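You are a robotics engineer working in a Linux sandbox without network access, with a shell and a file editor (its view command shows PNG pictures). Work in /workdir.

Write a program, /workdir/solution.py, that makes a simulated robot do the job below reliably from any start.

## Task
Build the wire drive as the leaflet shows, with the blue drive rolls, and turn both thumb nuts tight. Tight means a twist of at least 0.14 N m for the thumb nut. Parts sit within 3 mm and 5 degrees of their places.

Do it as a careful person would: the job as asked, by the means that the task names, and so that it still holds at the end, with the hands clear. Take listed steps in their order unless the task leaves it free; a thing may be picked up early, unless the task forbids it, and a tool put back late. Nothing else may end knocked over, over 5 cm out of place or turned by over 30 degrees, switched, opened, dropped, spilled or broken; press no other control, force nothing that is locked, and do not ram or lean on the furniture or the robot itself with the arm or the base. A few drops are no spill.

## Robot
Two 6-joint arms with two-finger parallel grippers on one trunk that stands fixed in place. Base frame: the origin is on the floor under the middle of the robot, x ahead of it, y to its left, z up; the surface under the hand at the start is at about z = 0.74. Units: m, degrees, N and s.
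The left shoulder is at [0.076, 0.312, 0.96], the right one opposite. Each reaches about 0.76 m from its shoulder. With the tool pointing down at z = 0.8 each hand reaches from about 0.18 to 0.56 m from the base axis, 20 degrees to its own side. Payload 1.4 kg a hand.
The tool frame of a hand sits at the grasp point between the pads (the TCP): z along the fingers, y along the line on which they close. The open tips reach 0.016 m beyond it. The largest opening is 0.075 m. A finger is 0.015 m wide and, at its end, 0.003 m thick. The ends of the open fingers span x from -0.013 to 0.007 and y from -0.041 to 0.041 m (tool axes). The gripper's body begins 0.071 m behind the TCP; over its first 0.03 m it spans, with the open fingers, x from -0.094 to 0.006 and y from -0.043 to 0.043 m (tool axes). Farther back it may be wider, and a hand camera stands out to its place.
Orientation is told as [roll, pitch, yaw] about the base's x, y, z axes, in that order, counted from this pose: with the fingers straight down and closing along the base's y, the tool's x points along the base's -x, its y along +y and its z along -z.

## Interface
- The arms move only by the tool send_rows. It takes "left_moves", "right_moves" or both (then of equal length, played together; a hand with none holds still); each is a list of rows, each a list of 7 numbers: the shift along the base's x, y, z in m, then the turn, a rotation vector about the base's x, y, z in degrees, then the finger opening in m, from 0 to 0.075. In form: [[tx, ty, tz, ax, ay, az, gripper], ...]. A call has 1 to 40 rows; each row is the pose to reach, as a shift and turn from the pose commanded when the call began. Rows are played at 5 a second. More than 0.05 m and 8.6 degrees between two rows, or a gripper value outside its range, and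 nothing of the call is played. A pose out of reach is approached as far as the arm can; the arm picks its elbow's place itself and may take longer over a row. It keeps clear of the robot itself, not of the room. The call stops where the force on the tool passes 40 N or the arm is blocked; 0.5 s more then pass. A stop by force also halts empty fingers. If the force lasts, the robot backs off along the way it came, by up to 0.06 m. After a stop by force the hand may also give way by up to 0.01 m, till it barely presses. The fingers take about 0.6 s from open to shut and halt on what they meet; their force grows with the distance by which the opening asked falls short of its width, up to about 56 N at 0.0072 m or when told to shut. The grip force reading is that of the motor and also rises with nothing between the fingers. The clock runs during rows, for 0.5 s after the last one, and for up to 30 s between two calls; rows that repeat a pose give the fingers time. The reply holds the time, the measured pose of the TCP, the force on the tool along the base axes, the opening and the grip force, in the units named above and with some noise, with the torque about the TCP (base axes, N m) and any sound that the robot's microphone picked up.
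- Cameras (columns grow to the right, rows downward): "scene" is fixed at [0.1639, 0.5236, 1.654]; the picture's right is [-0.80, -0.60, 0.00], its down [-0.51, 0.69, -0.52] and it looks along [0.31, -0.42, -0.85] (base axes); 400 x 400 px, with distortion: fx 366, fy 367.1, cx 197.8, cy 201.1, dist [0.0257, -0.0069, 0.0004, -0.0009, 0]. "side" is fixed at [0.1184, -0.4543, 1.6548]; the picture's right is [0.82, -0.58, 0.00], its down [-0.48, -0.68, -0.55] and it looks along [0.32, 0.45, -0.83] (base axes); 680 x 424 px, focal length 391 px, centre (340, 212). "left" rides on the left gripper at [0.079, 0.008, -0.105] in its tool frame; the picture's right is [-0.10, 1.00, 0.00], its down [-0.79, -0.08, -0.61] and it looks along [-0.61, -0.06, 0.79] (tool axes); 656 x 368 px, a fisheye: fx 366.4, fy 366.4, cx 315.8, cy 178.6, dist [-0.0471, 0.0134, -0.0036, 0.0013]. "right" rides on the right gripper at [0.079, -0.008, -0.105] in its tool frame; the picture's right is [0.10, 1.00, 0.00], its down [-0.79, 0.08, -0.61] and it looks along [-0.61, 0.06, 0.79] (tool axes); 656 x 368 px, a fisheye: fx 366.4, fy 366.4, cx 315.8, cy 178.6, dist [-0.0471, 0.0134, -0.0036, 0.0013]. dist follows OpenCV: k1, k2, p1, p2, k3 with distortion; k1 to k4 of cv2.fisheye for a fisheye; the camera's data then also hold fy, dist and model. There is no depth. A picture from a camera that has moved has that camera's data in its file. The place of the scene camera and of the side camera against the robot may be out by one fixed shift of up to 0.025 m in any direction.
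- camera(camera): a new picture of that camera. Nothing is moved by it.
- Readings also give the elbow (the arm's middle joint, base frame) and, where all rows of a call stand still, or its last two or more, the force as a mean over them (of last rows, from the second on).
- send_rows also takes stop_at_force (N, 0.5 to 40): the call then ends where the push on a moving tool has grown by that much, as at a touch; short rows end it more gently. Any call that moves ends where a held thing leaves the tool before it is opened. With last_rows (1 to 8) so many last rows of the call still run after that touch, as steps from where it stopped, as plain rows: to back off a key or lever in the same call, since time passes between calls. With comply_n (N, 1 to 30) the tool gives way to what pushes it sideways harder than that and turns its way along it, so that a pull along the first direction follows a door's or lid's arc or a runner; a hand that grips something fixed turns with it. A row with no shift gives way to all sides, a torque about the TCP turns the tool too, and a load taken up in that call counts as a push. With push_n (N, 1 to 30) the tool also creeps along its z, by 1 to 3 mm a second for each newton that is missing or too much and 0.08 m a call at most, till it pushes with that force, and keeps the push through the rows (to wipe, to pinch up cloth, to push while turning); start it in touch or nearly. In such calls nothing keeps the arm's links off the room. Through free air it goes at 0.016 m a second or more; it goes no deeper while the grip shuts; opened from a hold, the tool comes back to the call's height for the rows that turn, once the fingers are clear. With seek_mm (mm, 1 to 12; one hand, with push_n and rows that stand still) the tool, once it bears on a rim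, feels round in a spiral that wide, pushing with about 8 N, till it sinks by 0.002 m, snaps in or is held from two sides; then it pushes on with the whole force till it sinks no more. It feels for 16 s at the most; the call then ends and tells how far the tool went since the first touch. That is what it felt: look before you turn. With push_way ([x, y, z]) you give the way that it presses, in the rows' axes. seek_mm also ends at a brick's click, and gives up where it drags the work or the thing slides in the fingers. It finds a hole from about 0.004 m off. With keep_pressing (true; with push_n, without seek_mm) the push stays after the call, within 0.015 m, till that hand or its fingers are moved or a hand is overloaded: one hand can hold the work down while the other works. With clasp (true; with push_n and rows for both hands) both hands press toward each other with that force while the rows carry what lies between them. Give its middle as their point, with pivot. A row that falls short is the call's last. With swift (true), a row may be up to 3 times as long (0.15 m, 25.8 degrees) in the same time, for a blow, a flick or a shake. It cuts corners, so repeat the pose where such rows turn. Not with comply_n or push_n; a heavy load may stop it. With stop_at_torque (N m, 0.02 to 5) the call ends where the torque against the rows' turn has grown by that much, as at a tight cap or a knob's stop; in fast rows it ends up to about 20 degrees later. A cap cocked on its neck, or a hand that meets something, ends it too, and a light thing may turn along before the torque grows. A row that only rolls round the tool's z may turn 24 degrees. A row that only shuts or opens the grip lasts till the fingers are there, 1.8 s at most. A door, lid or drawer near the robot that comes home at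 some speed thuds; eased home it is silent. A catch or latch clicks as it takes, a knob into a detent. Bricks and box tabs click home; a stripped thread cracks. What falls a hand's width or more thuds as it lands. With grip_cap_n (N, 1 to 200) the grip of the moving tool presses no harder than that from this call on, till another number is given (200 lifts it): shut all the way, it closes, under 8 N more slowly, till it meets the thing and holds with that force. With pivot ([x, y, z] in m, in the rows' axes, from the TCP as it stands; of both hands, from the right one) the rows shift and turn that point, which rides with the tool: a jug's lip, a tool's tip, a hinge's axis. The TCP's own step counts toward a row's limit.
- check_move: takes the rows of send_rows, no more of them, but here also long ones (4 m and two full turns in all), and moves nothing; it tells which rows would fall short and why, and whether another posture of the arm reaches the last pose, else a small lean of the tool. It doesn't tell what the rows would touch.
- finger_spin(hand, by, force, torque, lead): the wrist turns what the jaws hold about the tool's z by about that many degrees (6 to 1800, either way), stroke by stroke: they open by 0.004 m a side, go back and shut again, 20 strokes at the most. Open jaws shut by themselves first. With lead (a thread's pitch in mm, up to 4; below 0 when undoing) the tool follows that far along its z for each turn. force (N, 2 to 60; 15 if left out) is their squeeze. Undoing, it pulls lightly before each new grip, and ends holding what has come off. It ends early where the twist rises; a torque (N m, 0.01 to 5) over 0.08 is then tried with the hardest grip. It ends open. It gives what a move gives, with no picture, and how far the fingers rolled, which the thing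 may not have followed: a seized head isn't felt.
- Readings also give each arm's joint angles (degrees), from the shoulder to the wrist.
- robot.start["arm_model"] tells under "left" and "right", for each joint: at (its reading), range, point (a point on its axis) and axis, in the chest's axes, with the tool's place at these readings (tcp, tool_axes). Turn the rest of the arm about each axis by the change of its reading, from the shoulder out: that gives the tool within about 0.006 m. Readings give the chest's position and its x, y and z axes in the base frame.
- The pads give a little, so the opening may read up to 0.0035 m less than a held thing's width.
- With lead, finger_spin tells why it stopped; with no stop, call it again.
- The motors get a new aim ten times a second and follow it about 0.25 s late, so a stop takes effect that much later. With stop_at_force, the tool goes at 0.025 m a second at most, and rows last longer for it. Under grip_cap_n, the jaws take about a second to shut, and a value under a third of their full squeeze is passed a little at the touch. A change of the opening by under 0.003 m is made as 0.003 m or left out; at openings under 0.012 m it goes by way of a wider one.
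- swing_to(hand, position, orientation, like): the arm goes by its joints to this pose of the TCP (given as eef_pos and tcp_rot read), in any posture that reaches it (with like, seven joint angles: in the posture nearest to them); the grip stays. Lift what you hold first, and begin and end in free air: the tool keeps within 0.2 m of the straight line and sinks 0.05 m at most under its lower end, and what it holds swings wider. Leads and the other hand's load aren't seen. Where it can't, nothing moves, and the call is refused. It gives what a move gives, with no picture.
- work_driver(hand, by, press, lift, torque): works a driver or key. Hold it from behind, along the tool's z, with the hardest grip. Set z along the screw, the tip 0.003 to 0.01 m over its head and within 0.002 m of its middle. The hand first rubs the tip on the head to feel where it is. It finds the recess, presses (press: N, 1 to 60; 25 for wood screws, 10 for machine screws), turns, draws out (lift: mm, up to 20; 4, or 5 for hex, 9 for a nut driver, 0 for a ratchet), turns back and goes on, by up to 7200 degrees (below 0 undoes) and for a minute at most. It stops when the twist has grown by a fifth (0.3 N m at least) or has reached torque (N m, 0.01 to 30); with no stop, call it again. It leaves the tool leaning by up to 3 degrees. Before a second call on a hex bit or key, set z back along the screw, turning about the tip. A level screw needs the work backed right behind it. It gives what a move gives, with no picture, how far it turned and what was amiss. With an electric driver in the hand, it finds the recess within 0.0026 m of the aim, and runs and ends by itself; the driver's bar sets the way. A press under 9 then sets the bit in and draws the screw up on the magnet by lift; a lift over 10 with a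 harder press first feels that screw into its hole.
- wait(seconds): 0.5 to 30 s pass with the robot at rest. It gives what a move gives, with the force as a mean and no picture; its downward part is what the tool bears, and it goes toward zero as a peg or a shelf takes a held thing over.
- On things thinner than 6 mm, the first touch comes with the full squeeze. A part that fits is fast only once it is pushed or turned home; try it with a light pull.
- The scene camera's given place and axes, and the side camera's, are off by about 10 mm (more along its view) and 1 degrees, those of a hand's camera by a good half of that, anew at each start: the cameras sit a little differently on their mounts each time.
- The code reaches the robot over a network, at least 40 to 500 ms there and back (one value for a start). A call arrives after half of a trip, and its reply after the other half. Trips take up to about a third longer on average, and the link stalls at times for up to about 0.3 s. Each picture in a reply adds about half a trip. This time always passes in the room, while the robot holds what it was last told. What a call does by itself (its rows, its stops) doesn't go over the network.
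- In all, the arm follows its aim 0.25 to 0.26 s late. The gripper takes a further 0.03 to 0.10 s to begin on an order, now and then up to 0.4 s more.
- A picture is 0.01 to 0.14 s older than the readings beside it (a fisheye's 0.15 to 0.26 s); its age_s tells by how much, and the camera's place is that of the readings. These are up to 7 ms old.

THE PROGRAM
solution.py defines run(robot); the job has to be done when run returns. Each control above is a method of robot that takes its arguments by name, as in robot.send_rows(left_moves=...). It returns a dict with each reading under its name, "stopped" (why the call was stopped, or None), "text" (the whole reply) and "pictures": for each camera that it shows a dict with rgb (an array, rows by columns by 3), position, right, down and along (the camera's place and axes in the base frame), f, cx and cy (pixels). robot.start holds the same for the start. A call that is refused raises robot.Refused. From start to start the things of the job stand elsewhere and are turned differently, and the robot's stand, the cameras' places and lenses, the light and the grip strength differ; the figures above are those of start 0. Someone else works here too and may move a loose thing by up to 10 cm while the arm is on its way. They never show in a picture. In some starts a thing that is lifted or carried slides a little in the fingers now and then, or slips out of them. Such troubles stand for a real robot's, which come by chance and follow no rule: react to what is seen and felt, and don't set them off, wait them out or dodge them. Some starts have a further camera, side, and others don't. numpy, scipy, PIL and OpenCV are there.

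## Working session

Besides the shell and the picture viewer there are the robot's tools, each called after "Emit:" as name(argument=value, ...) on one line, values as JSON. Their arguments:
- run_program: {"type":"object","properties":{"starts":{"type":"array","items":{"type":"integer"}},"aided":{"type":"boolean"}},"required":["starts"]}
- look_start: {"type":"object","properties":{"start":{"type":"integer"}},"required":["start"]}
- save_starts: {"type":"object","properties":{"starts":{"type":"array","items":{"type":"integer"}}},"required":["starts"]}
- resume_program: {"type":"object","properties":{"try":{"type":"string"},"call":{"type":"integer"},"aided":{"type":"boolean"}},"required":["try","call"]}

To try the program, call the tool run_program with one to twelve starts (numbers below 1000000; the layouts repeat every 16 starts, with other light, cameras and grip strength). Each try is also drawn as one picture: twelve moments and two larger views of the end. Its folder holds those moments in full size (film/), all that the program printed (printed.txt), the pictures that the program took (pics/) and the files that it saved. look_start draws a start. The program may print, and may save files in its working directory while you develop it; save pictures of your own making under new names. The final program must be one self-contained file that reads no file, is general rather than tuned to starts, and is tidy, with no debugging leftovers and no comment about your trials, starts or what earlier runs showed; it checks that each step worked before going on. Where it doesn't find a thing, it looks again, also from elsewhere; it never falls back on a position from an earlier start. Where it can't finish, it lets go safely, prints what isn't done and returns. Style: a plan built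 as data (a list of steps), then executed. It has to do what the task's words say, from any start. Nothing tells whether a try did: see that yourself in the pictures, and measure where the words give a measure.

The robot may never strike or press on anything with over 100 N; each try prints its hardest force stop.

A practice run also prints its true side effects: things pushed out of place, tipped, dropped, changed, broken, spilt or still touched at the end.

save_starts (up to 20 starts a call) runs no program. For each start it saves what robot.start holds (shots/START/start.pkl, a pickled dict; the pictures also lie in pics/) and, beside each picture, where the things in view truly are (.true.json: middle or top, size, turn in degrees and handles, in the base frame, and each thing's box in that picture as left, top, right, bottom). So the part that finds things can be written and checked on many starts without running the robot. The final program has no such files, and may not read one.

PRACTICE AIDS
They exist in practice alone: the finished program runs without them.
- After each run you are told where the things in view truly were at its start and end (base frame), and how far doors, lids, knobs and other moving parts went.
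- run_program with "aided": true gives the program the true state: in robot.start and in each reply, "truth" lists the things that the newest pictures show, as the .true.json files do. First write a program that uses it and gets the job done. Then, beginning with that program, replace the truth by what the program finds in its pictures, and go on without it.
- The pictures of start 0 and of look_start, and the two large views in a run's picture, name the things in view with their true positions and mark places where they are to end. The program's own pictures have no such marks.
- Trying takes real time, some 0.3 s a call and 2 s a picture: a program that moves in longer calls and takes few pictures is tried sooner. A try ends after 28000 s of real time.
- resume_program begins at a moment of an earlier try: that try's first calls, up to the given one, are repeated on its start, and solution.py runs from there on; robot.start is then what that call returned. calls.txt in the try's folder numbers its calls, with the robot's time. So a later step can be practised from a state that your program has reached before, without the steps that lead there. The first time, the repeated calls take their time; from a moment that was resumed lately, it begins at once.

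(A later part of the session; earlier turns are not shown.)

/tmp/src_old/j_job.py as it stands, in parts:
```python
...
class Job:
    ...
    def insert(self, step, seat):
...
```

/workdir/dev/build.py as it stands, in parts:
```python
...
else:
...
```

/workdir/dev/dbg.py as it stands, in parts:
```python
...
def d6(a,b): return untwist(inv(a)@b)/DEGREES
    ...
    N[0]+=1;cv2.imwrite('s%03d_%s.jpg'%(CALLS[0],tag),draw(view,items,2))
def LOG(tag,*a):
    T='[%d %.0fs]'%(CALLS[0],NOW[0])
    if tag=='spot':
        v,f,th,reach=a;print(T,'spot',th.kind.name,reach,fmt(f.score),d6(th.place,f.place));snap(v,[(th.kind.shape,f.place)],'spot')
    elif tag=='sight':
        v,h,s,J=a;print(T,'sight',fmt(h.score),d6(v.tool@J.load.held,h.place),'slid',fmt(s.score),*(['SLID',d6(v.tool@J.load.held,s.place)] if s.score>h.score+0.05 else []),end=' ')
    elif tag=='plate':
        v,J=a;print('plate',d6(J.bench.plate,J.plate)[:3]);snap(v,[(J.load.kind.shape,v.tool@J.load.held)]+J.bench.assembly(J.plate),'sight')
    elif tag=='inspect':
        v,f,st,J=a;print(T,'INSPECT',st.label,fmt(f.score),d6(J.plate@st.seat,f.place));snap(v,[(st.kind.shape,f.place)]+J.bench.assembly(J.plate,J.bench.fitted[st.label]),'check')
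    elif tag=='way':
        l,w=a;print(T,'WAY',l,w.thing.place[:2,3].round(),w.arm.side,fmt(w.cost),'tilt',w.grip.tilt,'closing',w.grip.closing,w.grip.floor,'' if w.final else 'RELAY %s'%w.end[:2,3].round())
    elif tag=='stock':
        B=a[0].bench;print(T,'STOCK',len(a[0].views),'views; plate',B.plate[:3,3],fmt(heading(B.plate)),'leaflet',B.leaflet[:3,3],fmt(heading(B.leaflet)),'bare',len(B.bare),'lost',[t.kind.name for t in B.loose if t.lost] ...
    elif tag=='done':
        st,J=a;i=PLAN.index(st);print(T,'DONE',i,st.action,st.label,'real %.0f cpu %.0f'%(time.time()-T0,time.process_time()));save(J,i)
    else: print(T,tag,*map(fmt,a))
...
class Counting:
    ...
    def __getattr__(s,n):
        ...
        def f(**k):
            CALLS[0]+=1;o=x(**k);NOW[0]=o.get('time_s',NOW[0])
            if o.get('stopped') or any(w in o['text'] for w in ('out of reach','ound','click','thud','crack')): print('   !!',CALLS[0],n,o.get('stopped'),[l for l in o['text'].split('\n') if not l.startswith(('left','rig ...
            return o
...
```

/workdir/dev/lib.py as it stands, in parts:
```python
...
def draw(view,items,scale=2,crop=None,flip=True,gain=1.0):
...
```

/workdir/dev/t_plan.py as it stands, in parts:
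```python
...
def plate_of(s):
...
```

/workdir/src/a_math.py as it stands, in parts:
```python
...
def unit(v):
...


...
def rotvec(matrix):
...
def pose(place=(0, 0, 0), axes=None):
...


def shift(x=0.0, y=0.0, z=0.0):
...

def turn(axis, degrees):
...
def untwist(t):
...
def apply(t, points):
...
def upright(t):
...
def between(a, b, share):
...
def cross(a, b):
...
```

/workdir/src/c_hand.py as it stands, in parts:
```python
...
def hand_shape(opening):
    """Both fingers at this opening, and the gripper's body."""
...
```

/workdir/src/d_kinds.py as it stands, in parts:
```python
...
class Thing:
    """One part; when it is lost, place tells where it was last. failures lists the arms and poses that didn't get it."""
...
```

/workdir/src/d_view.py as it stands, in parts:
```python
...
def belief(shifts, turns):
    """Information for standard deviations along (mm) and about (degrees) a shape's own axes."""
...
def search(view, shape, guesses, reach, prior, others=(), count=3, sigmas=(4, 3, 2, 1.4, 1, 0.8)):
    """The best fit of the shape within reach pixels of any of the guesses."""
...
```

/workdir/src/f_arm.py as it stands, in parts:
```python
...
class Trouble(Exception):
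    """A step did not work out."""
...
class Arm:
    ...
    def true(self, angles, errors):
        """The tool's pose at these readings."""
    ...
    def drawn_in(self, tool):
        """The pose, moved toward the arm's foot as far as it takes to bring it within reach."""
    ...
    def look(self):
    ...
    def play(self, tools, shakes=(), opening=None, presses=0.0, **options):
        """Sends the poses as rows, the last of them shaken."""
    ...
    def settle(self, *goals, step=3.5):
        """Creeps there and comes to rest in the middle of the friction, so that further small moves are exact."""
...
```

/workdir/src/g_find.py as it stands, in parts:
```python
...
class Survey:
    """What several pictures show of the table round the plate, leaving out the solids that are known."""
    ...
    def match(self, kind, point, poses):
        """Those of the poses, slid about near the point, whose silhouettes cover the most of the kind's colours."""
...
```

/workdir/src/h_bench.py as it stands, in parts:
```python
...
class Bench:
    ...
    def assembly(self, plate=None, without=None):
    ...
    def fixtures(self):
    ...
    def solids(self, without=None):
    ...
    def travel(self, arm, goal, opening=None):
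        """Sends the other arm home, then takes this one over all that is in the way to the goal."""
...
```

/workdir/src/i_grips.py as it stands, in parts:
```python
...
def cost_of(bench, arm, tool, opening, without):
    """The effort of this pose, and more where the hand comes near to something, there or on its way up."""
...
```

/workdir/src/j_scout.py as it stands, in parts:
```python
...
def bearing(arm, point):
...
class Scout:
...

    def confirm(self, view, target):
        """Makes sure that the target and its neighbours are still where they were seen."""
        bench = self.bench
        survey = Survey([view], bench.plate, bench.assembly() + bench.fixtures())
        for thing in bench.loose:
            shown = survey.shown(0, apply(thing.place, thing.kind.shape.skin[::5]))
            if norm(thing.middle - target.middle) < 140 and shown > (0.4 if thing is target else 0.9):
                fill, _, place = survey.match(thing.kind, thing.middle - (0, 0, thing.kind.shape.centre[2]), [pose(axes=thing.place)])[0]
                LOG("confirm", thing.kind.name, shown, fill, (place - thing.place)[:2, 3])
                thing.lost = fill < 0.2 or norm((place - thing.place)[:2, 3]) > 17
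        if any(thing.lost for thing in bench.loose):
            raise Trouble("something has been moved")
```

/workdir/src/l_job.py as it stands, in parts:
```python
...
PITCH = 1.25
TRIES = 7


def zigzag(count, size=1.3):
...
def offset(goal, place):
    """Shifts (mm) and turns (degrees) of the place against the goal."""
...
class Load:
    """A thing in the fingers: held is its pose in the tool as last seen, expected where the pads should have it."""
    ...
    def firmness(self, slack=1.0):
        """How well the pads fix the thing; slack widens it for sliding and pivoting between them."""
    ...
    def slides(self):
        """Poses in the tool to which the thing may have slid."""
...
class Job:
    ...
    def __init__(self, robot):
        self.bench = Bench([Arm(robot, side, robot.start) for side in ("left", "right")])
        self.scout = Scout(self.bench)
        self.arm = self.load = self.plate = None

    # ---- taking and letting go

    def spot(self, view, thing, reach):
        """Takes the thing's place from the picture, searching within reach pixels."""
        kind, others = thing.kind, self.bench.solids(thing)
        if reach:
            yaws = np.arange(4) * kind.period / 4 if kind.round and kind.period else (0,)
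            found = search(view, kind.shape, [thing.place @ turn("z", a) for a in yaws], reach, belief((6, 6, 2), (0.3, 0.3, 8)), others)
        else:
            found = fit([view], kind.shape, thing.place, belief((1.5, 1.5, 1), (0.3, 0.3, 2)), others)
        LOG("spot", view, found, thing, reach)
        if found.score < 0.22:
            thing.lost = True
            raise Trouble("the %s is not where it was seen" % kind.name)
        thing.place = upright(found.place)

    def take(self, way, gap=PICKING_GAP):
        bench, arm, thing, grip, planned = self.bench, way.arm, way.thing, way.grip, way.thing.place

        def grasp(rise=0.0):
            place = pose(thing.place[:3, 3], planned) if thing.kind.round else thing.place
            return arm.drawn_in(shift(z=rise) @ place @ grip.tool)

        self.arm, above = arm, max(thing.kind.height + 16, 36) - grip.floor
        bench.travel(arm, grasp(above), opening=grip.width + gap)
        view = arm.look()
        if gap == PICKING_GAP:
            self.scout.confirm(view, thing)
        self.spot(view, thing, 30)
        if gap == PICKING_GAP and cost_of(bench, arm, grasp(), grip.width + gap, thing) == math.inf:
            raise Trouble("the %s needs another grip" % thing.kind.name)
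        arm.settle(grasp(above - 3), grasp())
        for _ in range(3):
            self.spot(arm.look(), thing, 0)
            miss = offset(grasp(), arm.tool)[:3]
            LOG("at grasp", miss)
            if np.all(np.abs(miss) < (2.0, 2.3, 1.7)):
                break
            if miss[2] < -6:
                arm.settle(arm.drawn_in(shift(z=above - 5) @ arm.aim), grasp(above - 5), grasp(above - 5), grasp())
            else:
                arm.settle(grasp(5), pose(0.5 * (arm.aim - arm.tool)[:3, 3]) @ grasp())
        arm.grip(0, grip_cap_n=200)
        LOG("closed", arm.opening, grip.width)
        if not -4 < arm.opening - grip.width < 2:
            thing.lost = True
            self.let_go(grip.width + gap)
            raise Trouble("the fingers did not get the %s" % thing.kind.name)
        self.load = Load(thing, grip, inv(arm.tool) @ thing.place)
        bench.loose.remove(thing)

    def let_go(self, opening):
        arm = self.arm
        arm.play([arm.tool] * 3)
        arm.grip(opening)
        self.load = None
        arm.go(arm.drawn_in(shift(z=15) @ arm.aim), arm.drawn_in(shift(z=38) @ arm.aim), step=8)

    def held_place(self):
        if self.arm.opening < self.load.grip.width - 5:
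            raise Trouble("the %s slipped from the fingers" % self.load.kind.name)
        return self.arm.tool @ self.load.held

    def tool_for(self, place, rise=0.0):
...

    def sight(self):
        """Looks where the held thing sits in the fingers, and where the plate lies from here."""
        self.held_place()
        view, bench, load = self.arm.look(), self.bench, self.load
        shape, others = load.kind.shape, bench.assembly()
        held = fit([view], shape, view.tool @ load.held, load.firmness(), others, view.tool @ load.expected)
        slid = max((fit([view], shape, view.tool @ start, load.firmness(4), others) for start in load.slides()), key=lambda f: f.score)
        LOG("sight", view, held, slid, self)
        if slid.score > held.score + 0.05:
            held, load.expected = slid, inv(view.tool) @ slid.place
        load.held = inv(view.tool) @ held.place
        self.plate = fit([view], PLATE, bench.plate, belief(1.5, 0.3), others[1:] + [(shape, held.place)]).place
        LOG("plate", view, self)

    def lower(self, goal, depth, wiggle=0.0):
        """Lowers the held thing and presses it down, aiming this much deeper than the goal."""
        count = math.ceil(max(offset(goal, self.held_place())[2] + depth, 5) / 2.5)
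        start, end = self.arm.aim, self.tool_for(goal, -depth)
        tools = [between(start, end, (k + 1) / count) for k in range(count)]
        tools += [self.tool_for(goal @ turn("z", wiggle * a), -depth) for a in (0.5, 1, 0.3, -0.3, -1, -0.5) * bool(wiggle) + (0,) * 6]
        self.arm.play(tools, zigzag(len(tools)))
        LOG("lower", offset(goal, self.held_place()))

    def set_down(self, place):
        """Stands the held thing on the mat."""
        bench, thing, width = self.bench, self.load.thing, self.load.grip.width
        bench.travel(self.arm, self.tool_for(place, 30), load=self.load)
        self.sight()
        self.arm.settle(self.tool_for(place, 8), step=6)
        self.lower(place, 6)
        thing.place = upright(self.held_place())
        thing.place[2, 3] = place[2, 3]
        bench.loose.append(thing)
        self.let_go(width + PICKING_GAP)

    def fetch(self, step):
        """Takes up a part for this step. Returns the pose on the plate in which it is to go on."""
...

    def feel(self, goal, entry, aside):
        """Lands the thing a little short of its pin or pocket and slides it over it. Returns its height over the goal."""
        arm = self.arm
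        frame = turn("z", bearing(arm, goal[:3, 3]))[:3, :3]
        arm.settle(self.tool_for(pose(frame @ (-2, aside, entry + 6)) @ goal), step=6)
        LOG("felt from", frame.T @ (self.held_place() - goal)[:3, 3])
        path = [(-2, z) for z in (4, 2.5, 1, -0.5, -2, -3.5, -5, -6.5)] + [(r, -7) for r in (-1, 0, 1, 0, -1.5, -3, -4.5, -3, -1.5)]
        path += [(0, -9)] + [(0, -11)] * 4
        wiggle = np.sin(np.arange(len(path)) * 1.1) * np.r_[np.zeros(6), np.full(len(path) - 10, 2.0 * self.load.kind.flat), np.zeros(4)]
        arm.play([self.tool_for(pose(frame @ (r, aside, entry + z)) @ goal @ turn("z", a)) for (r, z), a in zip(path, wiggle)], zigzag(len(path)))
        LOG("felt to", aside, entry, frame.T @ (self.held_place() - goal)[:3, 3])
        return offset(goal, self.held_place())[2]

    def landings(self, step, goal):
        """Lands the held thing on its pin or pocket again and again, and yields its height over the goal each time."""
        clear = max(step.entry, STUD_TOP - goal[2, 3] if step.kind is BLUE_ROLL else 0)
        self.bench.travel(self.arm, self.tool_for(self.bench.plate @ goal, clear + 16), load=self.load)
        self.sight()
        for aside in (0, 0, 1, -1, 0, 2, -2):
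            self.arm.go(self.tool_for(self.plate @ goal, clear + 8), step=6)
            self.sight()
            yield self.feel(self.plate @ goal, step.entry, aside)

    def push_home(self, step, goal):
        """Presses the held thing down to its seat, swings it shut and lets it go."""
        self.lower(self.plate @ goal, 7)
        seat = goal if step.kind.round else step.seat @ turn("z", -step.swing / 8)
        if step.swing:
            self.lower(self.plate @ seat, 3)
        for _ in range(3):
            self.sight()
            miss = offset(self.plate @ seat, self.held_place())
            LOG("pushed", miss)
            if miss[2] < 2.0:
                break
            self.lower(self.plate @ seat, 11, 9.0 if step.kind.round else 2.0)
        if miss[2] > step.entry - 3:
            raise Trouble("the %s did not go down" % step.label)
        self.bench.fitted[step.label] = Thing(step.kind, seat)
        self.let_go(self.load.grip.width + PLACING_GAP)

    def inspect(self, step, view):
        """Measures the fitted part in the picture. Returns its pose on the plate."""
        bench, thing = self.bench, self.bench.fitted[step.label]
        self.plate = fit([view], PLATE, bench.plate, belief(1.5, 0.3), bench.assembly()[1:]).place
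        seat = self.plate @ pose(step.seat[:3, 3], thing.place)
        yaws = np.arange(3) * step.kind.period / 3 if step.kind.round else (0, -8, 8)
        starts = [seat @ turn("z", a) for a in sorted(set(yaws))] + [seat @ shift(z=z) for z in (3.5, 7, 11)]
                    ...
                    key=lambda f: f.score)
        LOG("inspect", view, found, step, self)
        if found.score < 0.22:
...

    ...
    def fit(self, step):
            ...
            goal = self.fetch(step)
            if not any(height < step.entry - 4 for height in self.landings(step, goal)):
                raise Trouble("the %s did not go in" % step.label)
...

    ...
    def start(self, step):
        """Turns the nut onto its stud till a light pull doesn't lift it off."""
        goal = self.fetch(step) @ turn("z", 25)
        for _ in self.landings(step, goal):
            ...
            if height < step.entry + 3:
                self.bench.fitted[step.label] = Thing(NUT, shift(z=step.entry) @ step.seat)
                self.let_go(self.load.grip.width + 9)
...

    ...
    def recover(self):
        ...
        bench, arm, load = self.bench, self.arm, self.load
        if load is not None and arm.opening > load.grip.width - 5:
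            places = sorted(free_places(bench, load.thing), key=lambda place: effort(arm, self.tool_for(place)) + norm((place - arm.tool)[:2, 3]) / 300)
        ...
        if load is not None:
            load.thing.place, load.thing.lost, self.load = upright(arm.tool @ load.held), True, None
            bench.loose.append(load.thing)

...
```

```bash
cd /workdir; python3 - <<'EOF'
s=open('src/l_job.py').read()
def sub(a,b,n=1):
    global s
    assert s.count(a)>=1,a;assert n==0 or s.count(a)==n,(a,s.count(a));s=s.replace(a,b)
def between_(a,b,new):
    global s
    i=s.index(a);j=s.index(b,i);s=s[:i]+new+s[j:]
sub("TRIES = 7\n","TRIES = 10\nSWEEP = np.r_[-3:4.1:0.7, 3:-4.1:-0.7, -3:3.1:1.5, 1.5]\n")
sub('''        self.arm = self.load = self.plate = None
''','''        self.arm, self.plate = self.bench.arms[0], None

    @property
    def load(self):
        return self.arm.load
''')
between_("    def spot(self","    def take(self",'''    def spot(self, view, thing, reach):
        """Takes the thing's place from the picture, searching within reach pixels if it isn't just where it was."""
        kind, others = thing.kind, self.bench.solids(thing)
        found = fit([view], kind.shape, thing.place, belief((1.5, 1.5, 1), (0.3, 0.3, 2)), others)
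        if reach > 20 or found.score < 0.35:
            yaws = np.arange(4) * kind.period / 4 if kind.round and kind.period else (0,)
            wider = search(view, kind.shape, [thing.place @ turn("z", a) for a in yaws], reach, belief((6, 6, 2), (0.3, 0.3, 8)), others)
            found = max(found, wider, key=lambda f: f.gain)
        LOG("spot", view, found, thing, reach)
        if found.score < 0.22:
            thing.lost = True
            raise Trouble("the %s is not where it was seen" % kind.name)
        thing.place = upright(found.place)

''')
between_("    def take(self","    def held_place",'''    def take(self, way, gap=PICKING_GAP):
        bench, arm, thing, grip, planned = self.bench, way.arm, way.thing, way.grip, way.thing.place

        def grasp(rise=0.0):
            place = pose(thing.place[:3, 3], planned) if thing.kind.round else thing.place
            return arm.drawn_in(shift(z=rise) @ place @ grip.tool)

        self.arm, above = arm, max(thing.kind.height + 16, 36) - grip.floor
        thing.failures.append((arm, grasp()))
        bench.travel(arm, grasp(above), opening=grip.width + gap)
        view = arm.look()
        if gap == PICKING_GAP:
            self.scout.confirm(view, thing)
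        self.spot(view, thing, 30)
        if gap == PICKING_GAP and cost_of(bench, arm, grasp(), grip.width + gap, thing) == math.inf:
            raise Trouble("the %s needs another grip" % thing.kind.name)
        arm.settle(grasp(above - 3), grasp())
        for _ in range(4):
            self.spot(arm.look(), thing, 16)
            miss = offset(grasp(), arm.tool)[:3]
            LOG("at grasp", miss)
            if np.all(np.abs(miss) < (2.0, 2.3, 1.7)):
                break
            if miss[2] < -6:
                arm.settle(arm.drawn_in(shift(z=above - 5) @ arm.aim), grasp(above - 5), grasp(above - 5), grasp())
            else:
                arm.settle(grasp(5), pose(0.5 * (arm.aim - arm.tool)[:3, 3]) @ grasp())
        arm.grip(0, grip_cap_n=200)
        LOG("closed", arm.opening, grip.width)
        if not -4 < arm.opening - grip.width < 2:
            thing.lost = True
            self.let_go(grip.width + gap)
            raise Trouble("the fingers did not get the %s" % thing.kind.name)
        arm.load, thing.failures = Load(thing, grip, inv(arm.tool) @ thing.place), []
        bench.loose.remove(thing)

    def let_go(self, opening):
        arm, self.arm.load = self.arm, None
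        arm.play([arm.tool] * 3)
        arm.grip(opening)
        arm.go(arm.drawn_in(shift(z=15) @ arm.aim), arm.drawn_in(shift(z=38) @ arm.aim), step=8)

''')
between_("    def sight(self","    def set_down",'''    def sight(self):
        """Looks where the held thing sits in the fingers, and where the plate lies from here."""
        self.held_place()
        view, bench, load = self.arm.look(), self.bench, self.load
        shape, others = load.kind.shape, bench.assembly()
        held = fit([view], shape, view.tool @ load.held, load.firmness(), others, view.tool @ load.expected)
        slid = max((fit([view], shape, view.tool @ start, load.firmness(4), others) for start in load.slides()), key=lambda f: f.gain)
        LOG("sight", view, held, slid, self)
        if slid.score > max(1.3 * held.score, 0.3):
            held, load.expected = slid, inv(view.tool) @ slid.place
        load.held = inv(view.tool) @ held.place
        self.plate = fit([view], PLATE, bench.plate, belief(1.5, 0.3), others[1:] + [(shape, held.place)]).place
        LOG("plate", view, self)
        return view

    def height_over(self, goal):
        """Looks how high the held thing is over this pose on the plate; infinite if it is beside it.

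        A picture hardly tells distance, so most of what the thing seems to be too near or too far is taken back.
        """
        eye, place = self.sight().frame[:3, 3], self.held_place()
        way, miss = unit(place[:3, 3] - eye), (place - self.plate @ goal)[:3, 3]
        height = miss[2] - way[2] * (miss[:2] @ way[:2]) / (way[:2] @ way[:2] + 0.3)
        LOG("height", height, miss)
        return height if norm(miss[:2]) < 6 else math.inf

    def lower(self, goal, force, wiggle=0.0):
        """Lowers the held thing to the goal and presses it down."""
        count = math.ceil(max(offset(goal, self.held_place())[2], 5) / 2.5)
        start, end = pose(((self.arm.tool - self.arm.aim)[:3, 3]) * (0, 0, 1)) @ self.arm.aim, self.tool_for(goal)
        tools = [between(start, end, (k + 1) / count) for k in range(count)]
        tools += [self.tool_for(goal @ turn("z", wiggle * a)) for a in (0, 0) + (0.5, 1, 0.3, -0.3, -1, -0.5) * bool(wiggle) + (0,) * 6]
        self.arm.play(tools, zigzag(len(tools)), presses=np.minimum(np.arange(len(tools)) / 3 + 0.5, force))
        LOG("lower", offset(goal, self.held_place()))

''')
sub("bench.travel(self.arm, self.tool_for(place, 30), load=self.load)","bench.travel(self.arm, self.tool_for(place, 30))")
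sub("self.lower(place, 6)","self.lower(place, 1.3)")
between_("    def feel(self","    def inspect(self",'''    def feel(self, goal, entry, aside):
        """Lands the thing a little short of its pin or pocket and slides it to and fro over it."""
        frame = turn("z", bearing(self.arm, goal[:3, 3]))[:3, :3]

        def tool(out, up, yaw=0.0):
            return self.tool_for(pose(frame @ (out, aside, entry + up)) @ goal @ turn("z", yaw))

        self.arm.settle(tool(SWEEP[0], 4), step=6)
        LOG("felt from", frame.T @ (self.held_place() - goal)[:3, 3])
        tools = [tool(SWEEP[0], up) for up in (2, 0, -1, -1)]
        tools += [tool(out, -1, 2 * math.sin(1.1 * k) * self.load.kind.flat) for k, out in enumerate(SWEEP)] + [tool(0, -1)] * 4
        self.arm.play(tools, zigzag(len(tools)), presses=np.r_[0, 0, 0.5, 1, np.full(len(SWEEP), 1.4), np.full(4, 2.2)])
        LOG("felt to", aside, entry, frame.T @ (self.held_place() - goal)[:3, 3])

    def landings(self, step, goal):
        """Lands the held thing on its pin or pocket again and again."""
        bench, clear = self.bench, max(step.entry, STUD_TOP - goal[2, 3] if step.kind is BLUE_ROLL else 0)
        bench.travel(self.arm, self.tool_for(bench.plate @ goal, clear + 16))
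        self.sight()
        for aside in (0, 0, 1, -1, 0, 2, -2):
            self.arm.settle(self.tool_for(self.plate @ goal, clear + 8), step=6)
            self.sight()
            yield self.feel(self.plate @ goal, step.entry, aside)

    def push_home(self, step, goal):
        """Presses the held thing down to its seat, swings it shut and lets it go."""
        self.lower(self.plate @ goal, 1.6)
        seat = goal if step.kind.round else step.seat @ turn("z", -step.swing / 8)
        if step.swing:
            self.lower(self.plate @ seat, 0.7)
        for force in (2.5, 4.0, 0):
            height = self.height_over(seat)
            if not (force and 1.8 < height < math.inf):
                break
            self.lower(self.plate @ seat, force, 9.0 if step.kind.round else 2.0)
        if height > step.entry - 2.8:
            raise Trouble("the %s did not go down" % step.label)
        self.bench.fitted[step.label] = Thing(step.kind, seat)
        self.let_go(self.load.grip.width + PLACING_GAP)

''')
sub("if not any(height < step.entry - 4 for height in self.landings(step, goal)):","if not any(self.height_over(goal) < step.entry - 3 for _ in self.landings(step, goal)):")
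between_("        goal = self.fetch(step) @ turn(\"z\", 25)","                self.bench.fitted[step.label] = Thing(NUT",'''        goal = self.fetch(step) @ turn("z", START_TURN)
        yaws = np.r_[np.linspace(0, -2 * START_TURN, 11), np.full(9, -2 * START_TURN)]
        presses = np.r_[np.full(12, 2.2), 1, 0, -1, -2, np.full(4, -2.8)]
        for _ in self.landings(step, goal):
            self.arm.play([self.tool_for(self.plate @ goal @ turn("z", a), step.entry) for a in yaws], zigzag(len(yaws)), presses=presses)
            if self.height_over(goal) < step.entry + 3:
''')
sub("load.thing.place, load.thing.lost, self.load = upright","load.thing.place, load.thing.lost, arm.load = upright")
sub("        if load is not None and arm.opening > load.grip.width - 5:","        if load is not None and arm.opening > load.grip.width - 5:")
open('src/l_job.py','w').write(s)

s=open('src/j_scout.py').read()
i=s.index("    def confirm(self")
s=s[:i]+'''    def confirm(self, view, target):
        """Makes sure that the target and its neighbours are still where they were seen."""
        bench = self.bench
        survey = Survey([view], bench.plate, bench.assembly() + bench.fixtures())
        for thing in bench.loose:
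            shown = survey.shown(0, apply(thing.place, thing.kind.shape.skin[::5]))
            if norm(thing.middle - target.middle) < 140 and shown > (0.4 if thing is target else 0.9) and len(target.failures) < 3:
                fill, _, place = survey.match(thing.kind, thing.middle - (0, 0, thing.kind.shape.centre[2]), [pose(axes=thing.place)])[0]
                LOG("confirm", thing.kind.name, shown, fill, (place - thing.place)[:2, 3])
                if fill < 0.2 or norm((place - thing.place)[:2, 3]) > 17:
                    found = search(view, thing.kind.shape, [thing.place], 20, belief((6, 6, 2), (0.3, 0.3, 8)), bench.solids(thing))
                    LOG("confirm edges", found.score)
                    thing.lost = found.score < 0.33
        if any(thing.lost for thing in bench.loose):
            raise Trouble("something has been moved")
'''
open('src/j_scout.py','w').write(s)

s=open('dev/dbg.py').read()
sub("*(['SLID',d6(v.tool@J.load.held,s.place)] if s.score>h.score+0.05 else [])","*(['SLID',d6(v.tool@J.load.held,s.place)] if s.score>max(1.3*h.score,0.3) else [])")
sub("v,J=a;print('plate',d6(J.bench.plate,J.plate)[:3]);","v,J=a;print('plate',d6(J.bench.plate,J.plate)[:3],against_truth(J,v));")
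sub("def LOG(tag,*a):",'''TRUTH=[None];START=[int(os.getcwd().split('start')[-1]) if 'start' in os.getcwd() else 0];PT=[]
def against_truth(J,v):
    if not TRUTH[0]: return ''
    if not PT: PT.append(plate_of(START[0]))
    k=J.load.kind;s=k.shape.skin;c=(s.min(0)+s.max(0))/2
    if k is TENSIONER: c=np.array([0,29.2,12])
    M=PT[0]@inv(J.plate);e=apply(M@v.tool@J.load.held,c)
    ts=[t for t in TRUTH[0] if NAMES.get(t['name']) is k and 'centre' in t]
    if not ts: return 'no truth'
    t=min(ts,key=lambda t:norm(np.array(t['centre'])*1000-e));d=e-np.array(t['centre'])*1000
    w=unit(e-apply(M,v.frame[:3,3]));side=unit(cross(np.array([0,0,1.]),w))
    return 'ERR los,side,up %s tilt %s'%(np.array([d@w,d@side,d@cross(w,side)]).round(1),t.get('tilt'))
def LOG(tag,*a):''')
sub("NOW[0]=o.get('time_s',NOW[0])","NOW[0]=o.get('time_s',NOW[0]);TRUTH[0]=o.get('truth')")
open('dev/dbg.py','w').write(s)
EOF
python3 dev/build.py dev; python3 -c "
import sys;sys.path.insert(0,'dev');import dbg"
```

```text
(no output)
```

Emit:
run_program(starts=[54,61], aided=true)

```text
start 54: the program ran to its end; ended at 1241 s after 491 calls; force stops 0; side effects: none; picture: runs/033_start54/film.png
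truly, at the start (base frame, m): small gear middle [0.56, 0.218, 0.749], turned -121.0 degrees; large gear middle [0.413, 0.184, 0.75], turned -90.0 degrees; drive roll middle [0.387, -0.036, 0.746], turned -83.0 degrees; left-hand pressure arm middle [0.641, 0.409, 0.761], turned -95.0 degrees; tensioner middle [0.549, -0.066, 0.752], turned -59.0 degrees; large gear middle [0.366, 0.33, 0.75], turned -99.0 degrees; drive roll middle [0.563, -0.305, 0.746], turned -102.0 degrees; right-hand pressure arm middle [0.637, 0.155, 0.761], turned -64.0 degrees; tensioner middle [0.629, -0.21, 0.752], turned -69.0 degrees; middle wire guide middle [0.506, 0.238, 0.757], turned -92.0 degrees; inlet guide middle [0.506, 0.181, 0.757], turned -68.0 degrees; thumb nut middle [0.524, -0.242, 0.747], turned -69.0 degrees; thumb nut middle [0.401, -0.165, 0.747], turned -111.0 degrees; drive roll middle [0.463, -0.215, 0.746], turned -90.0 degrees
truly, at the end (base frame, m): small gear middle [0.469, 0.05, 0.799], turned -171.0 degrees; large gear middle [0.483, 0.081, 0.8], turned -124.0 degrees; drive roll middle [0.483, 0.082, 0.804], turned 32.0 degrees; left-hand pressure arm middle [0.531, 0.091, 0.811], turned -89.0 degrees; tensioner middle [0.551, -0.02, 0.802], turned -90.0 degrees; large gear middle [0.483, 0.019, 0.8], turned -149.0 degrees; drive roll middle [0.482, 0.02, 0.804], turned 123.0 degrees; right-hand pressure arm middle [0.53, 0.009, 0.811], turned -92.0 degrees; tensioner middle [0.551, 0.12, 0.802], turned -90.0 degrees; middle wire guide middle [0.503, 0.05, 0.801], turned -90.0 degrees; inlet guide middle [0.503, 0.12, 0.801], turned -90.0 degrees; thumb nut middle [0.483, 0.019, 0.818], turned -43.0 degrees; thumb nut middle [0.483, 0.081, 0.818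], turned -56.0 degrees; drive roll middle [0.463, -0.215, 0.746], turned -90.0 degrees

start 61: the program ran to its end; ended at 2392 s after 1019 calls; force stops 0; side effects: none; picture: runs/033_start61/film.png
truly, at the start (base frame, m): small gear middle [0.348, 0.1, 0.749], turned -65.0 degrees; large gear middle [0.392, 0.266, 0.75], turned -116.0 degrees; drive roll middle [0.393, -0.082, 0.746], turned -59.0 degrees; left-hand pressure arm middle [0.59, 0.384, 0.761], turned -55.0 degrees; tensioner middle [0.573, -0.065, 0.752], turned -81.0 degrees; large gear middle [0.485, 0.405, 0.75], turned -87.0 degrees; drive roll middle [0.549, -0.303, 0.746], turned -101.0 degrees; right-hand pressure arm middle [0.606, 0.237, 0.761], turned -119.0 degrees; tensioner middle [0.754, -0.217, 0.752], turned -99.0 degrees; middle wire guide middle [0.416, 0.145, 0.757], turned -77.0 degrees; inlet guide middle [0.478, 0.304, 0.757], turned -83.0 degrees; thumb nut middle [0.621, -0.138, 0.747], turned -77.0 degrees; thumb nut middle [0.338, -0.249, 0.747], turned -77.0 degrees; drive roll middle [0.463, -0.215, 0.746], turned -90.0 degrees; drive roll middle [0.538, -0.14, 0.746], turned -90.0 degrees
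truly, at the end (base frame, m): small gear middle [0.469, 0.05, 0.799], turned -26.0 degrees; large gear middle [0.482, 0.081, 0.8], turned -168.0 degrees; drive roll middle [0.482, 0.082, 0.804], turned 76.0 degrees; left-hand pressure arm middle [0.531, 0.092, 0.811], turned -89.0 degrees; tensioner middle [0.551, 0.12, 0.802], turned -90.0 degrees; large gear middle [0.483, 0.019, 0.8], turned -119.0 degrees; drive roll middle [0.483, 0.02, 0.804], turned 73.0 degrees; right-hand pressure arm middle [0.531, 0.008, 0.811], turned -91.0 degrees; tensioner middle [0.551, -0.02, 0.802], turned -91.0 degrees; middle wire guide middle [0.503, 0.05, 0.801], turned -90.0 degrees; inlet guide middle [0.503, 0.119, 0.801], turned -91.0 degrees; thumb nut middle [0.483, 0.081, 0.818], turned -65.0 degrees; thumb nut middle [0.483, 0.019, 0.818], turned -9.0 degrees; drive roll middle [0.463, -0.215, 0.746], turned -90.0 degrees
```

```bash
cd /workdir; cat > dev/st.py <<'EOF'
import re,glob,sys,collections,numpy as np
np.set_printoptions(precision=1,suppress=True,linewidth=200)
def vec(s): return np.array([float(x) for x in re.findall(r'-?\d+\.?\d*|inf',s)])
D=collections.defaultdict(list);G=collections.defaultdict(list);F=collections.defaultdict(list);E=collections.defaultdict(list)
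for f in sorted(sum((glob.glob(f'/workdir/runs/{p}*/out.txt') for p in sys.argv[1:]),[])):
    s=f.split('start')[1].split('/')[0];cur=None;wait=False;tr=[];last=''
    for l in open(f):
        m=re.search(r'WAY (.*?) \[.*\] (left|right) .* tilt (-?\d+)',l)
        if m: lab=m[1];cur=[];D[lab].append((s,m[2][0],m[3],cur));first=True
        if l[0]=='[': last=l.split(']')[0]
        elif not l.startswith('The wire'): tr.append(last+'] '+l.strip()[:130])
        if 'SLID' in l: tr.append(last+'] SLID '+lab+l.split('SLID')[1].split('plate')[0])
        if 'at grasp' in l and first: G[lab].append(vec(l.split('grasp')[1]));first=False
        if 'ERR' in l: err=vec(l.split('up')[1])[:3]
        if 'felt from' in l:
            fr=vec(l.split('from')[1])
            if 'err' in dir() and not cur: E[lab].append(err)
        if 'felt to' in l: v=vec(l.split('to')[1]);wait=True;F[lab].append(np.r_[fr[0]+3,fr[1]-v[0],fr[2]-v[1]-4])
        if '] height' in l and wait:
            wait=False;h=vec(l.split('height')[1])[0]
            cur.append('%s(%.0f,%.0f>%.0f,%.0f)'%('+' if h<(v[1]+3 if v[1]==7.8 else v[1]-3) else '-',fr[0],fr[1],v[2],v[3]))
    print('==',s,last);print(''.join('     '+t+'\n' for t in tr[:25]),end='')
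for k,v in D.items():
    print(k,'grasp',np.mean(G[k],0),np.std(G[k],0),'from',np.mean(F[k],0),np.std(F[k],0),*(('err',np.mean(E[k],0),np.std(E[k],0)) if E[k] else ()));print('    ',' | '.join('%s%s%s %s'%(s,a,t,''.join(c).replace('-0','0')) for s,a,t,c in v if c))
EOF
python3 dev/st.py 033 2>/dev/null
```

```text
== 54 [489 1234s
     [201 499s] !! 204 send_rows stopped in row 6 (left hand): the torque grew by the amount asked; the commanded pose is now the measured one []
     [282 713s] !! 285 send_rows stopped in row 8 (left hand): the torque grew by the amount asked; the commanded pose is now the measured one []
== 61 [975 2312s
     [205 490s] fit right blue roll: the right blue roll did not go in
     [297 738s] !! 300 send_rows stopped in row 12 (left hand): the torque grew by the amount asked; the commanded pose is now the measured one []
     [371 935s] start right thumb nut: the thread did not take the right thumb nut
     [373 942s] SLID right thumb nut [-1.49 -0.07 -1.61 -1.54  9.67 -0.07] 
     [441 1128s] !! 444 send_rows stopped in row 6 (left hand): the torque grew by the amount asked; the commanded pose is now the measured one []
     [504 1270s] fit middle guide: the middle guide did not go down
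     [628 1575s] fit right tensioner: something has been moved
     [642 1617s] fit right tensioner: something has been moved
     [707 1794s] fit right tensioner: the right tensioner is not on the plate
     [711 1806s] fit right tensioner: a tensioner was not found
     [755 1886s] fit right tensioner: a tensioner was not found
     [801 1970s] fit right tensioner: a tensioner was not found
     [845 2053s] fit right tensioner: a tensioner was not found
     [887 2142s] fit right tensioner: a tensioner was not found
     [933 2226s] fit right tensioner: a tensioner was not found
     [975 2312s] fit right tensioner: a tensioner was not found
     [975 2312s] Stopped: gave up after 10 tries
     [975 2312s] Not done: fit right tensioner
small gear grasp [-0.9 -0.8 -1.6] [0.3 0.4 0.5] from [-1.9 -0.8 -2.8] [1.  0.2 0.8] err [1.6 0.4 0.4] [0.3 0.4 0.1]
     54l16 +(-6,-1>1,0) | 61l16 +(-4,-1>1,0)
left large gear grasp [-1.2  0.1 -1.2] [1.1 0.8 0.7] from [-0.3 -0.2 -2.8] [0.2 0.3 0.4] err [-0.6  0.5  0.1] [0.4 0.1 0.2]
     54l16 +(-4,0>-2,0) | 61l16 +(-3,0>-2,0)
right large gear grasp [-1.   0.3 -1.5] [0.8 0.1 0.8] from [ 0.1 -0.2 -3.4] [0.7 0.3 1.1] err [-0.7  0.4  0. ] [0.6 0.2 0. ]
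     54l16 +(-4,0>-2,0) | 61l16 +(-2,0>-2,0)
left blue roll grasp [-0.6 -0.5 -1.7] [0.  0.3 0.2] from [-0.1 -0.3 -1. ] [0.3 0.1 0.9] err [1.2 0.4 0. ] [0.6 0.2 0.9]
     54l16 +(-3,0>-1,-1) | 61l16 +(-3,0>0,-1)
right blue roll grasp [-0.2  0.7 -0.7] [0.6 1.7 0.4] from [ 2.5 -0.6  2.5] [1.6 0.3 2.9] err [ 1.  -2.5  1.9] [0.7 4.1 2.5]
     54r24 +(-1,0>0,-1) | 61r24 -(0,-1>2,-1)-(0,-1>2,-1)-(1,0>2,1)-(0,-1>2,-1)-(1,0>1,0)-(-1,1>2,1)-(1,-2>0,-2) | 61l16 +(-5,0>0,0)
left thumb nut grasp [ 0.9  0.3 -0.2] [0.2 2.6 1.4] from [ 0.3 -0.3  1.3] [0.4 0.  1.9] err [-2.  -2.6  2.1] [0.7 2.6 1.9]
     54l24 +(-3,0>-1,-1) | 61r32 +(-2,0>2,-1)
right thumb nut grasp [-1.7  0.1 -0.7] [1.8 1.5 1.4] from [ 1.6 -0.3  1.4] [2.  0.8 1.7] err [-0.7 -1.3  1.8] [0.7 1.8 2.3]
     54r24 +(-1,-1>-2,-1) | 61r24 -(-4,0>0,1)-(1,-2>1,-1)-(-3,2>1,1)-(-2,-1>2,-1)-(1,-1>1,-1)-(-2,2>0,1)-(1,-2>1,-2) | 61l16 +(-3,-1>-1,-1)
middle guide grasp [ 0.  -0.  -0.2] [0.8 0.5 1.3] from [ 0.5 -0.3 -0.7] [0.6 0.6 1.5] err [1.2 0.1 0.2] [0.1 0.2 0. ]
     54l24 -(-3,0>0,0)-(-3,0>0,1)-(-4,1>-2,2)-(-3,-1>-1,-1)-(-2,0>-2,2)-(-2,1>-2,4)+(-2,-1>0,-1) | 61l24 -(-2,0>0,1)-(-2,-1>0,2)-(-2,1>-1,2)-(-2,0>0,0)-(-2,0>-2,1)+(-1,1>-1,3) | 61l24 +(-3,-1>0,0)
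inlet guide grasp [-1.1  1.2 -2.3] [0.4 0.5 1.1] from [ 1.8 -0.4  0.9] [1.  0.2 0.1] err [-0.7  0.3  0.2] [0.2 0.1 0. ]
     54l16 +(0,-1>0,1) | 61l16 +(-2,0>-1,1)
left pressure arm grasp [ 0.7  1.7 -0.1] [1.9 0.5 0.3] from [-0.8 -0.3 -2.6] [0.5 0.2 0.1] err [ 1.2 -0.4  0.5] [0.2 0.2 0.2]
     54l32 +(-4,-1>0,0) | 61l24 +(-3,0>0,1)
right pressure arm grasp [-4.4  3.8 -4.7] [2.7 1.6 1.8] from [ 0.8 -0.8 -3.5] [1.9 0.1 0.6] err [ 0.6 -0.4  0.3] [0.2 0.1 0.1]
     54l40 +(-4,-1>0,0) | 61l32 +(0,-1>0,-1)
left tensioner grasp [-1.5  1.1 -1.6] [0.8 1.7 1.8] from [-0.4 -0.7 -1.9] [0.8 0.2 0.1] err [-0.8 -0.1  0.6] [0.2 0.3 0.5]
     54l24 +(-4,0>-1,-1) | 61l24 +(-3,-1>-1,-1)
right tensioner grasp [ 0.5  1.  -0.2] [1.  1.9 0.9] from [ 2.3 -0.8  0.3] [1.  0.5 0.9] err [-1.1  2.7  2.8] [2.  2.5 2. ]
     54r24 +(0,0>-3,1) | 61r24 -(0,0>1,0)-(0,-1>1,0)-(0,0>2,1)-(-2,-2>2,-2)-(0,-1>2,0)+(-2,1>5,3)
```

```bash
cd /workdir; grep -v settled runs/033_start61/out.txt | cut -c1-230 | sed -n '/DONE 3/,/did not/p' | head -50;  grep -v settled runs/033_start61/out.txt | grep "calibrate\|STOCK\|first"| cut -c1-300
```

```text
[160 357s] DONE 3 fit left blue roll real 481 cpu 38
[160 357s] WAY right blue roll [ 548. -284.] right 2.56 tilt 24 closing 0 2.0 
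[163 367s] confirm blue drive roll 1.00 0.52 [  6. -10.]
[163 367s] spot blue drive roll 30 0.64 [ 3.67 -9.8   2.97 -1.91 -1.4  -2.2 ]
[165 373s] spot blue drive roll 16 0.67 [ 0.58 -1.7   1.46  0.5  -0.19  0.  ]
[165 373s] at grasp [-0.87  2.49 -0.72]
[167 376s] spot blue drive roll 16 0.67 [ 0.09  0.34 -0.1   0.5  -0.21  0.  ]
[167 376s] at grasp [-1.75 -1.27 -0.27]
[168 378s] closed 38.00 40
[170 383s] sight 0.60 [-0.11  0.14  0.23 -0.06 -0.24 -0.  ] slid 0.61 plate [ 0.01  0.04 -0.09] ERR los,side,up [ 2.3 -6.3  7. ] tilt 1
[172 386s] sight 0.56 [-0.07 -0.    0.04  0.07  0.04 -0.  ] slid 0.57 plate [-1.39  0.62 -0.13] ERR los,side,up [ 0.2 -8.2  5.4] tilt 1
[173 390s] felt from [-0.21 -0.82 16.96]
[174 398s] felt to 0 11.70 [ 2.44 -0.56 15.97]
[175 398s] sight 0.63 [-0.01 -0.02  0.08 -0.2  -0.65  0.  ] slid 0.63 plate [-1.36  0.79  0.05] ERR los,side,up [-0.4 -7.7  4.8] tilt 1
[175 398s] height 16.69 [ 2.27  0.98 15.98]
[177 402s] sight 0.62 [ 0.07 -0.02 -0.08  0.05  0.07 -0.  ] slid 0.63 plate [-1.59  0.46  0.34] ERR los,side,up [ 0.6 -8.8  5.8] tilt 1
[178 406s] felt from [ 0.41 -0.77 16.27]
[179 413s] felt to 0 11.70 [ 2.39 -0.73 16.08]
[180 413s] sight 0.62 [-0.24 -0.04  0.26 -0.12 -0.15  0.  ] slid 0.62 plate [-0.39 -0.61  0.12] ERR los,side,up [ 0.4 -9.2  6.1] tilt 1
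[180 413s] height 17.84 [ 3.02  2.03 16.51]
[182 418s] sight 0.61 [ 0.19  0.03 -0.18  0.1   0.   -0.  ] slid 0.61 plate [-0.75  0.79  0.07] ERR los,side,up [ 1.1 -7.   6. ] tilt 1
[183 421s] felt from [ 0.89 -0.01 20.4 ]
[184 429s] felt to 1 11.70 [ 2.11  1.23 15.77]
[185 429s] sight 0.62 [-0.2  -0.02  0.18 -0.12 -0.12  0.  ] slid 0.61 plate [-1.07  0.48 -0.19] ERR los,side,up [-0.2 -7.8  5.4] tilt 1
[185 429s] height 17.18 [ 1.52  1.53 16.25]
[187 433s] sight 0.60 [ 0.09  0.   -0.02  0.11 -0.14 -0.  ] slid 0.59 plate [-2.03  0.52 -0.37] ERR los,side,up [-1.  -8.2  6. ] tilt 1
[188 437s] felt from [-0.06 -1.27 17.54]
[189 445s] felt to -1 11.70 [ 1.83 -1.02 16.53]
[190 445s] sight 0.64 [-0.04 -0.02 -0.01 -0.1  -0.11  0.  ] slid 0.65 plate [-1.76  0.45 -0.47] ERR los,side,up [-0.4 -7.4  5.8] tilt 1
[190 445s] height 17.20 [ 2.09  0.58 16.69]
[192 448s] sight 0.62 [ 0.15  0.03 -0.15  0.03  0.01 -0.  ] slid 0.62 plate [-1.33  0.63  0.28] ERR los,side,up [ 0.3 -8.7  5.9] tilt 1
[193 452s] felt from [ 0.89 -0.4  17.7 ]
[194 460s] felt to 0 11.70 [ 0.81  0.33 15.84]
[195 460s] sight 0.63 [-0.21 -0.03  0.19  0.   -0.14  0.  ] slid 0.63 plate [-1.16  0.18 -0.18] ERR los,side,up [-0.1 -7.9  5.8] tilt 1
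[195 460s] height 16.98 [ 0.7   0.81 16.48]
[197 464s] sight 0.61 [ 0.09  0.06 -0.04  0.06 -0.07 -0.  ] slid 0.61 plate [-0.77 -0.39  0.78] ERR los,side,up [ 0.9 -9.6  5.7] tilt 2
[198 467s] felt from [-1.2   1.08 24.18]
[199 475s] felt to 2 11.70 [ 2.05  1.16 15.28]
[200 475s] sight 0.60 [-0.02 -0.06  0.08 -0.17 -0.76  0.  ] slid 0.62 plate [-1.74  0.13 -0.57] ERR los,side,up [-0.8 -7.9  5.4] tilt 1
[200 475s] height 17.21 [ 0.51  1.1  16.59]
[202 479s] sight 0.61 [-0.01  0.    0.    0.21  0.02 -0.01] slid 0.63 plate [-0.97  0.56  0.44] ERR los,side,up [ 0.2 -9.   5.4] tilt 1
[203 483s] felt from [ 0.51 -2.31 21.1 ]
[204 490s] felt to -2 11.70 [ 0.39 -1.91 16.07]
[205 490s] sight 0.65 [-0.    0.01 -0.01 -0.08 -0.03  0.  ] slid 0.67 plate [-1.5   0.36 -0.24] ERR los,side,up [-0.8 -8.   5.7] tilt 1
[205 490s] height 16.00 [ 1.58 -1.77 16.78]
fit right blue roll: the right blue roll did not go in
[2 4s] first 0.47 [496.65  41.65 792.53] -92.56 0.50
[4 7s] calibrate left 0.57 [-5.38  3.07 -0.98 -0.34  0.01  0.04]
[6 12s] calibrate left 0.58 [ 0.81  0.17  0.14 -0.12  0.34 -0.08]
[8 15s] calibrate left 0.59 [0.33 0.23 0.36 0.08 0.   0.1 ]
[10 18s] calibrate left 0.55 [ 2.4  -0.54 -0.2   0.06 -0.01 -0.09]
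[12 22s] calibrate left 0.56 [ 1.2   0.11  1.4   0.23 -0.01 -0.2 ]
[23 42s] calibrate right 0.56 [ 21.17  -1.72 -13.17  -4.15  -1.89  -3.82]
[25 46s] calibrate right 0.61 [  7.11 -14.99 -19.37  -4.31  -1.6   -0.18]
[27 50s] calibrate right 0.57 [-9.64 12.08 15.18  1.29  1.55  1.26]
[29 54s] calibrate right 0.55 [ 10.95   3.89 -21.26  -3.88  -1.94   1.21]
[31 56s] calibrate right 0.56 [ 0.83  5.71  0.17 -1.26 -0.34 -0.15]
[37 70s] STOCK 18 views; plate [500.49  46.61 790.61] -90.38 leaflet [763.77  34.5  739.67] -86.40 bare 162 lost ['yellow drive roll', 'thumb nut', 'thumb nut', 'tensioner', 'tensioner'] res [2.97 3.92 5.45 1.25 0.54 0.27]
```

```bash
cd /workdir; python3 - <<'EOF'
import sys;sys.path.insert(0,'dev')
import dbg
from lib import *
import lib
J=dbg.load('runs/033_start61/ck_0.pkl',None)
for a in J.bench.arms:
    print(a.side,'mount',a.mount[:3,3],np.degrees(rotvec(inv(a.lens.frame)@a.mount)),'given',a.lens.frame[:3,3]);print(a.errors)
for m,ang,s,w in J.bench.sights: print(m.side,ang.round(),untwist(s@inv(m.true(ang,m.errors))@J.bench.plate)/DEGREES)
a=J.bench.arms[1];v=a.lens;v.frame=a.mount
i1=draw(v,[(hand_shape(75),np.eye(4))],2)
i2=cv2.imread('runs/033_start61/s172_sight.jpg')
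cv2.imwrite('v/a.png',np.vstack([i1,i2]))
EOF
```

```text
left mount [  88.8    11.71 -105.4 ] [-0.04  0.34 -0.23] given [  80.02    7.95 -104.87]
[ 0.3  -0.6   1.11  0.33  0.46  2.39 -2.19  0.33 -4.24 -0.01  0.12 -0.04  3.31 -1.04 -3.79 -0.02 -0.82]
right mount [  74.46   -8.98 -102.29] [-0.31 -0.06  0.34] given [  77.93   -7.99 -104.73]
[ 0.42 -1.71  2.06 -3.41 -2.09 -3.25  3.41 -2.79 -5.1   0.81  0.13  0.07 -3.31  1.04 -8.53 -0.14 -1.89]
left [ 31.  -4. 107.  60.  89.  -0.] [ 0.22  0.06  0.09 -0.02  0.3   0.02]
left [31. 34. 68. 66. 90. -0.] [ 0.99 -0.7   0.79  0.18  0.05 -0.02]
left [ 23.  54.  47.  75.  70. -85.] [-0.04 -0.07  0.29  0.09 -0.03  0.04]
left [  8.  26.  99.  39.  55. -65.] [ 0.38  0.04 -0.65 -0.12  0.03 -0.08]
left [ 30.   4. 130.   8.  88.  -3.] [-1.09  0.68  0.07 -0.03 -0.01  0.16]
left [ 53.  24. 100.  38. 123.  60.] [-0.32  0.29 -0.4  -0.05  0.06  0.19]
right [38. 32. 76. 52. 90.  0.] [ 0.83  0.61 -0.57  0.31 -0.25 -0.42]
right [ 20.  63.  28.  86.  61. -72.] [ 0.85  4.64 10.8   3.99  0.1   0.26]
right [ 37.  17. 116.  15.  90.   5.] [  9.99 -12.27 -13.91  -1.39  -1.76  -0.64]
right [ 58.  34.  83.  44. 126.  64.] [-1.47 -0.26  3.86  0.19  0.17 -0.3 ]
right [ 55.  56.  39.  78. 120.  77.] [-0.4  -0.89  0.3   0.64  0.08  0.2 ]
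```

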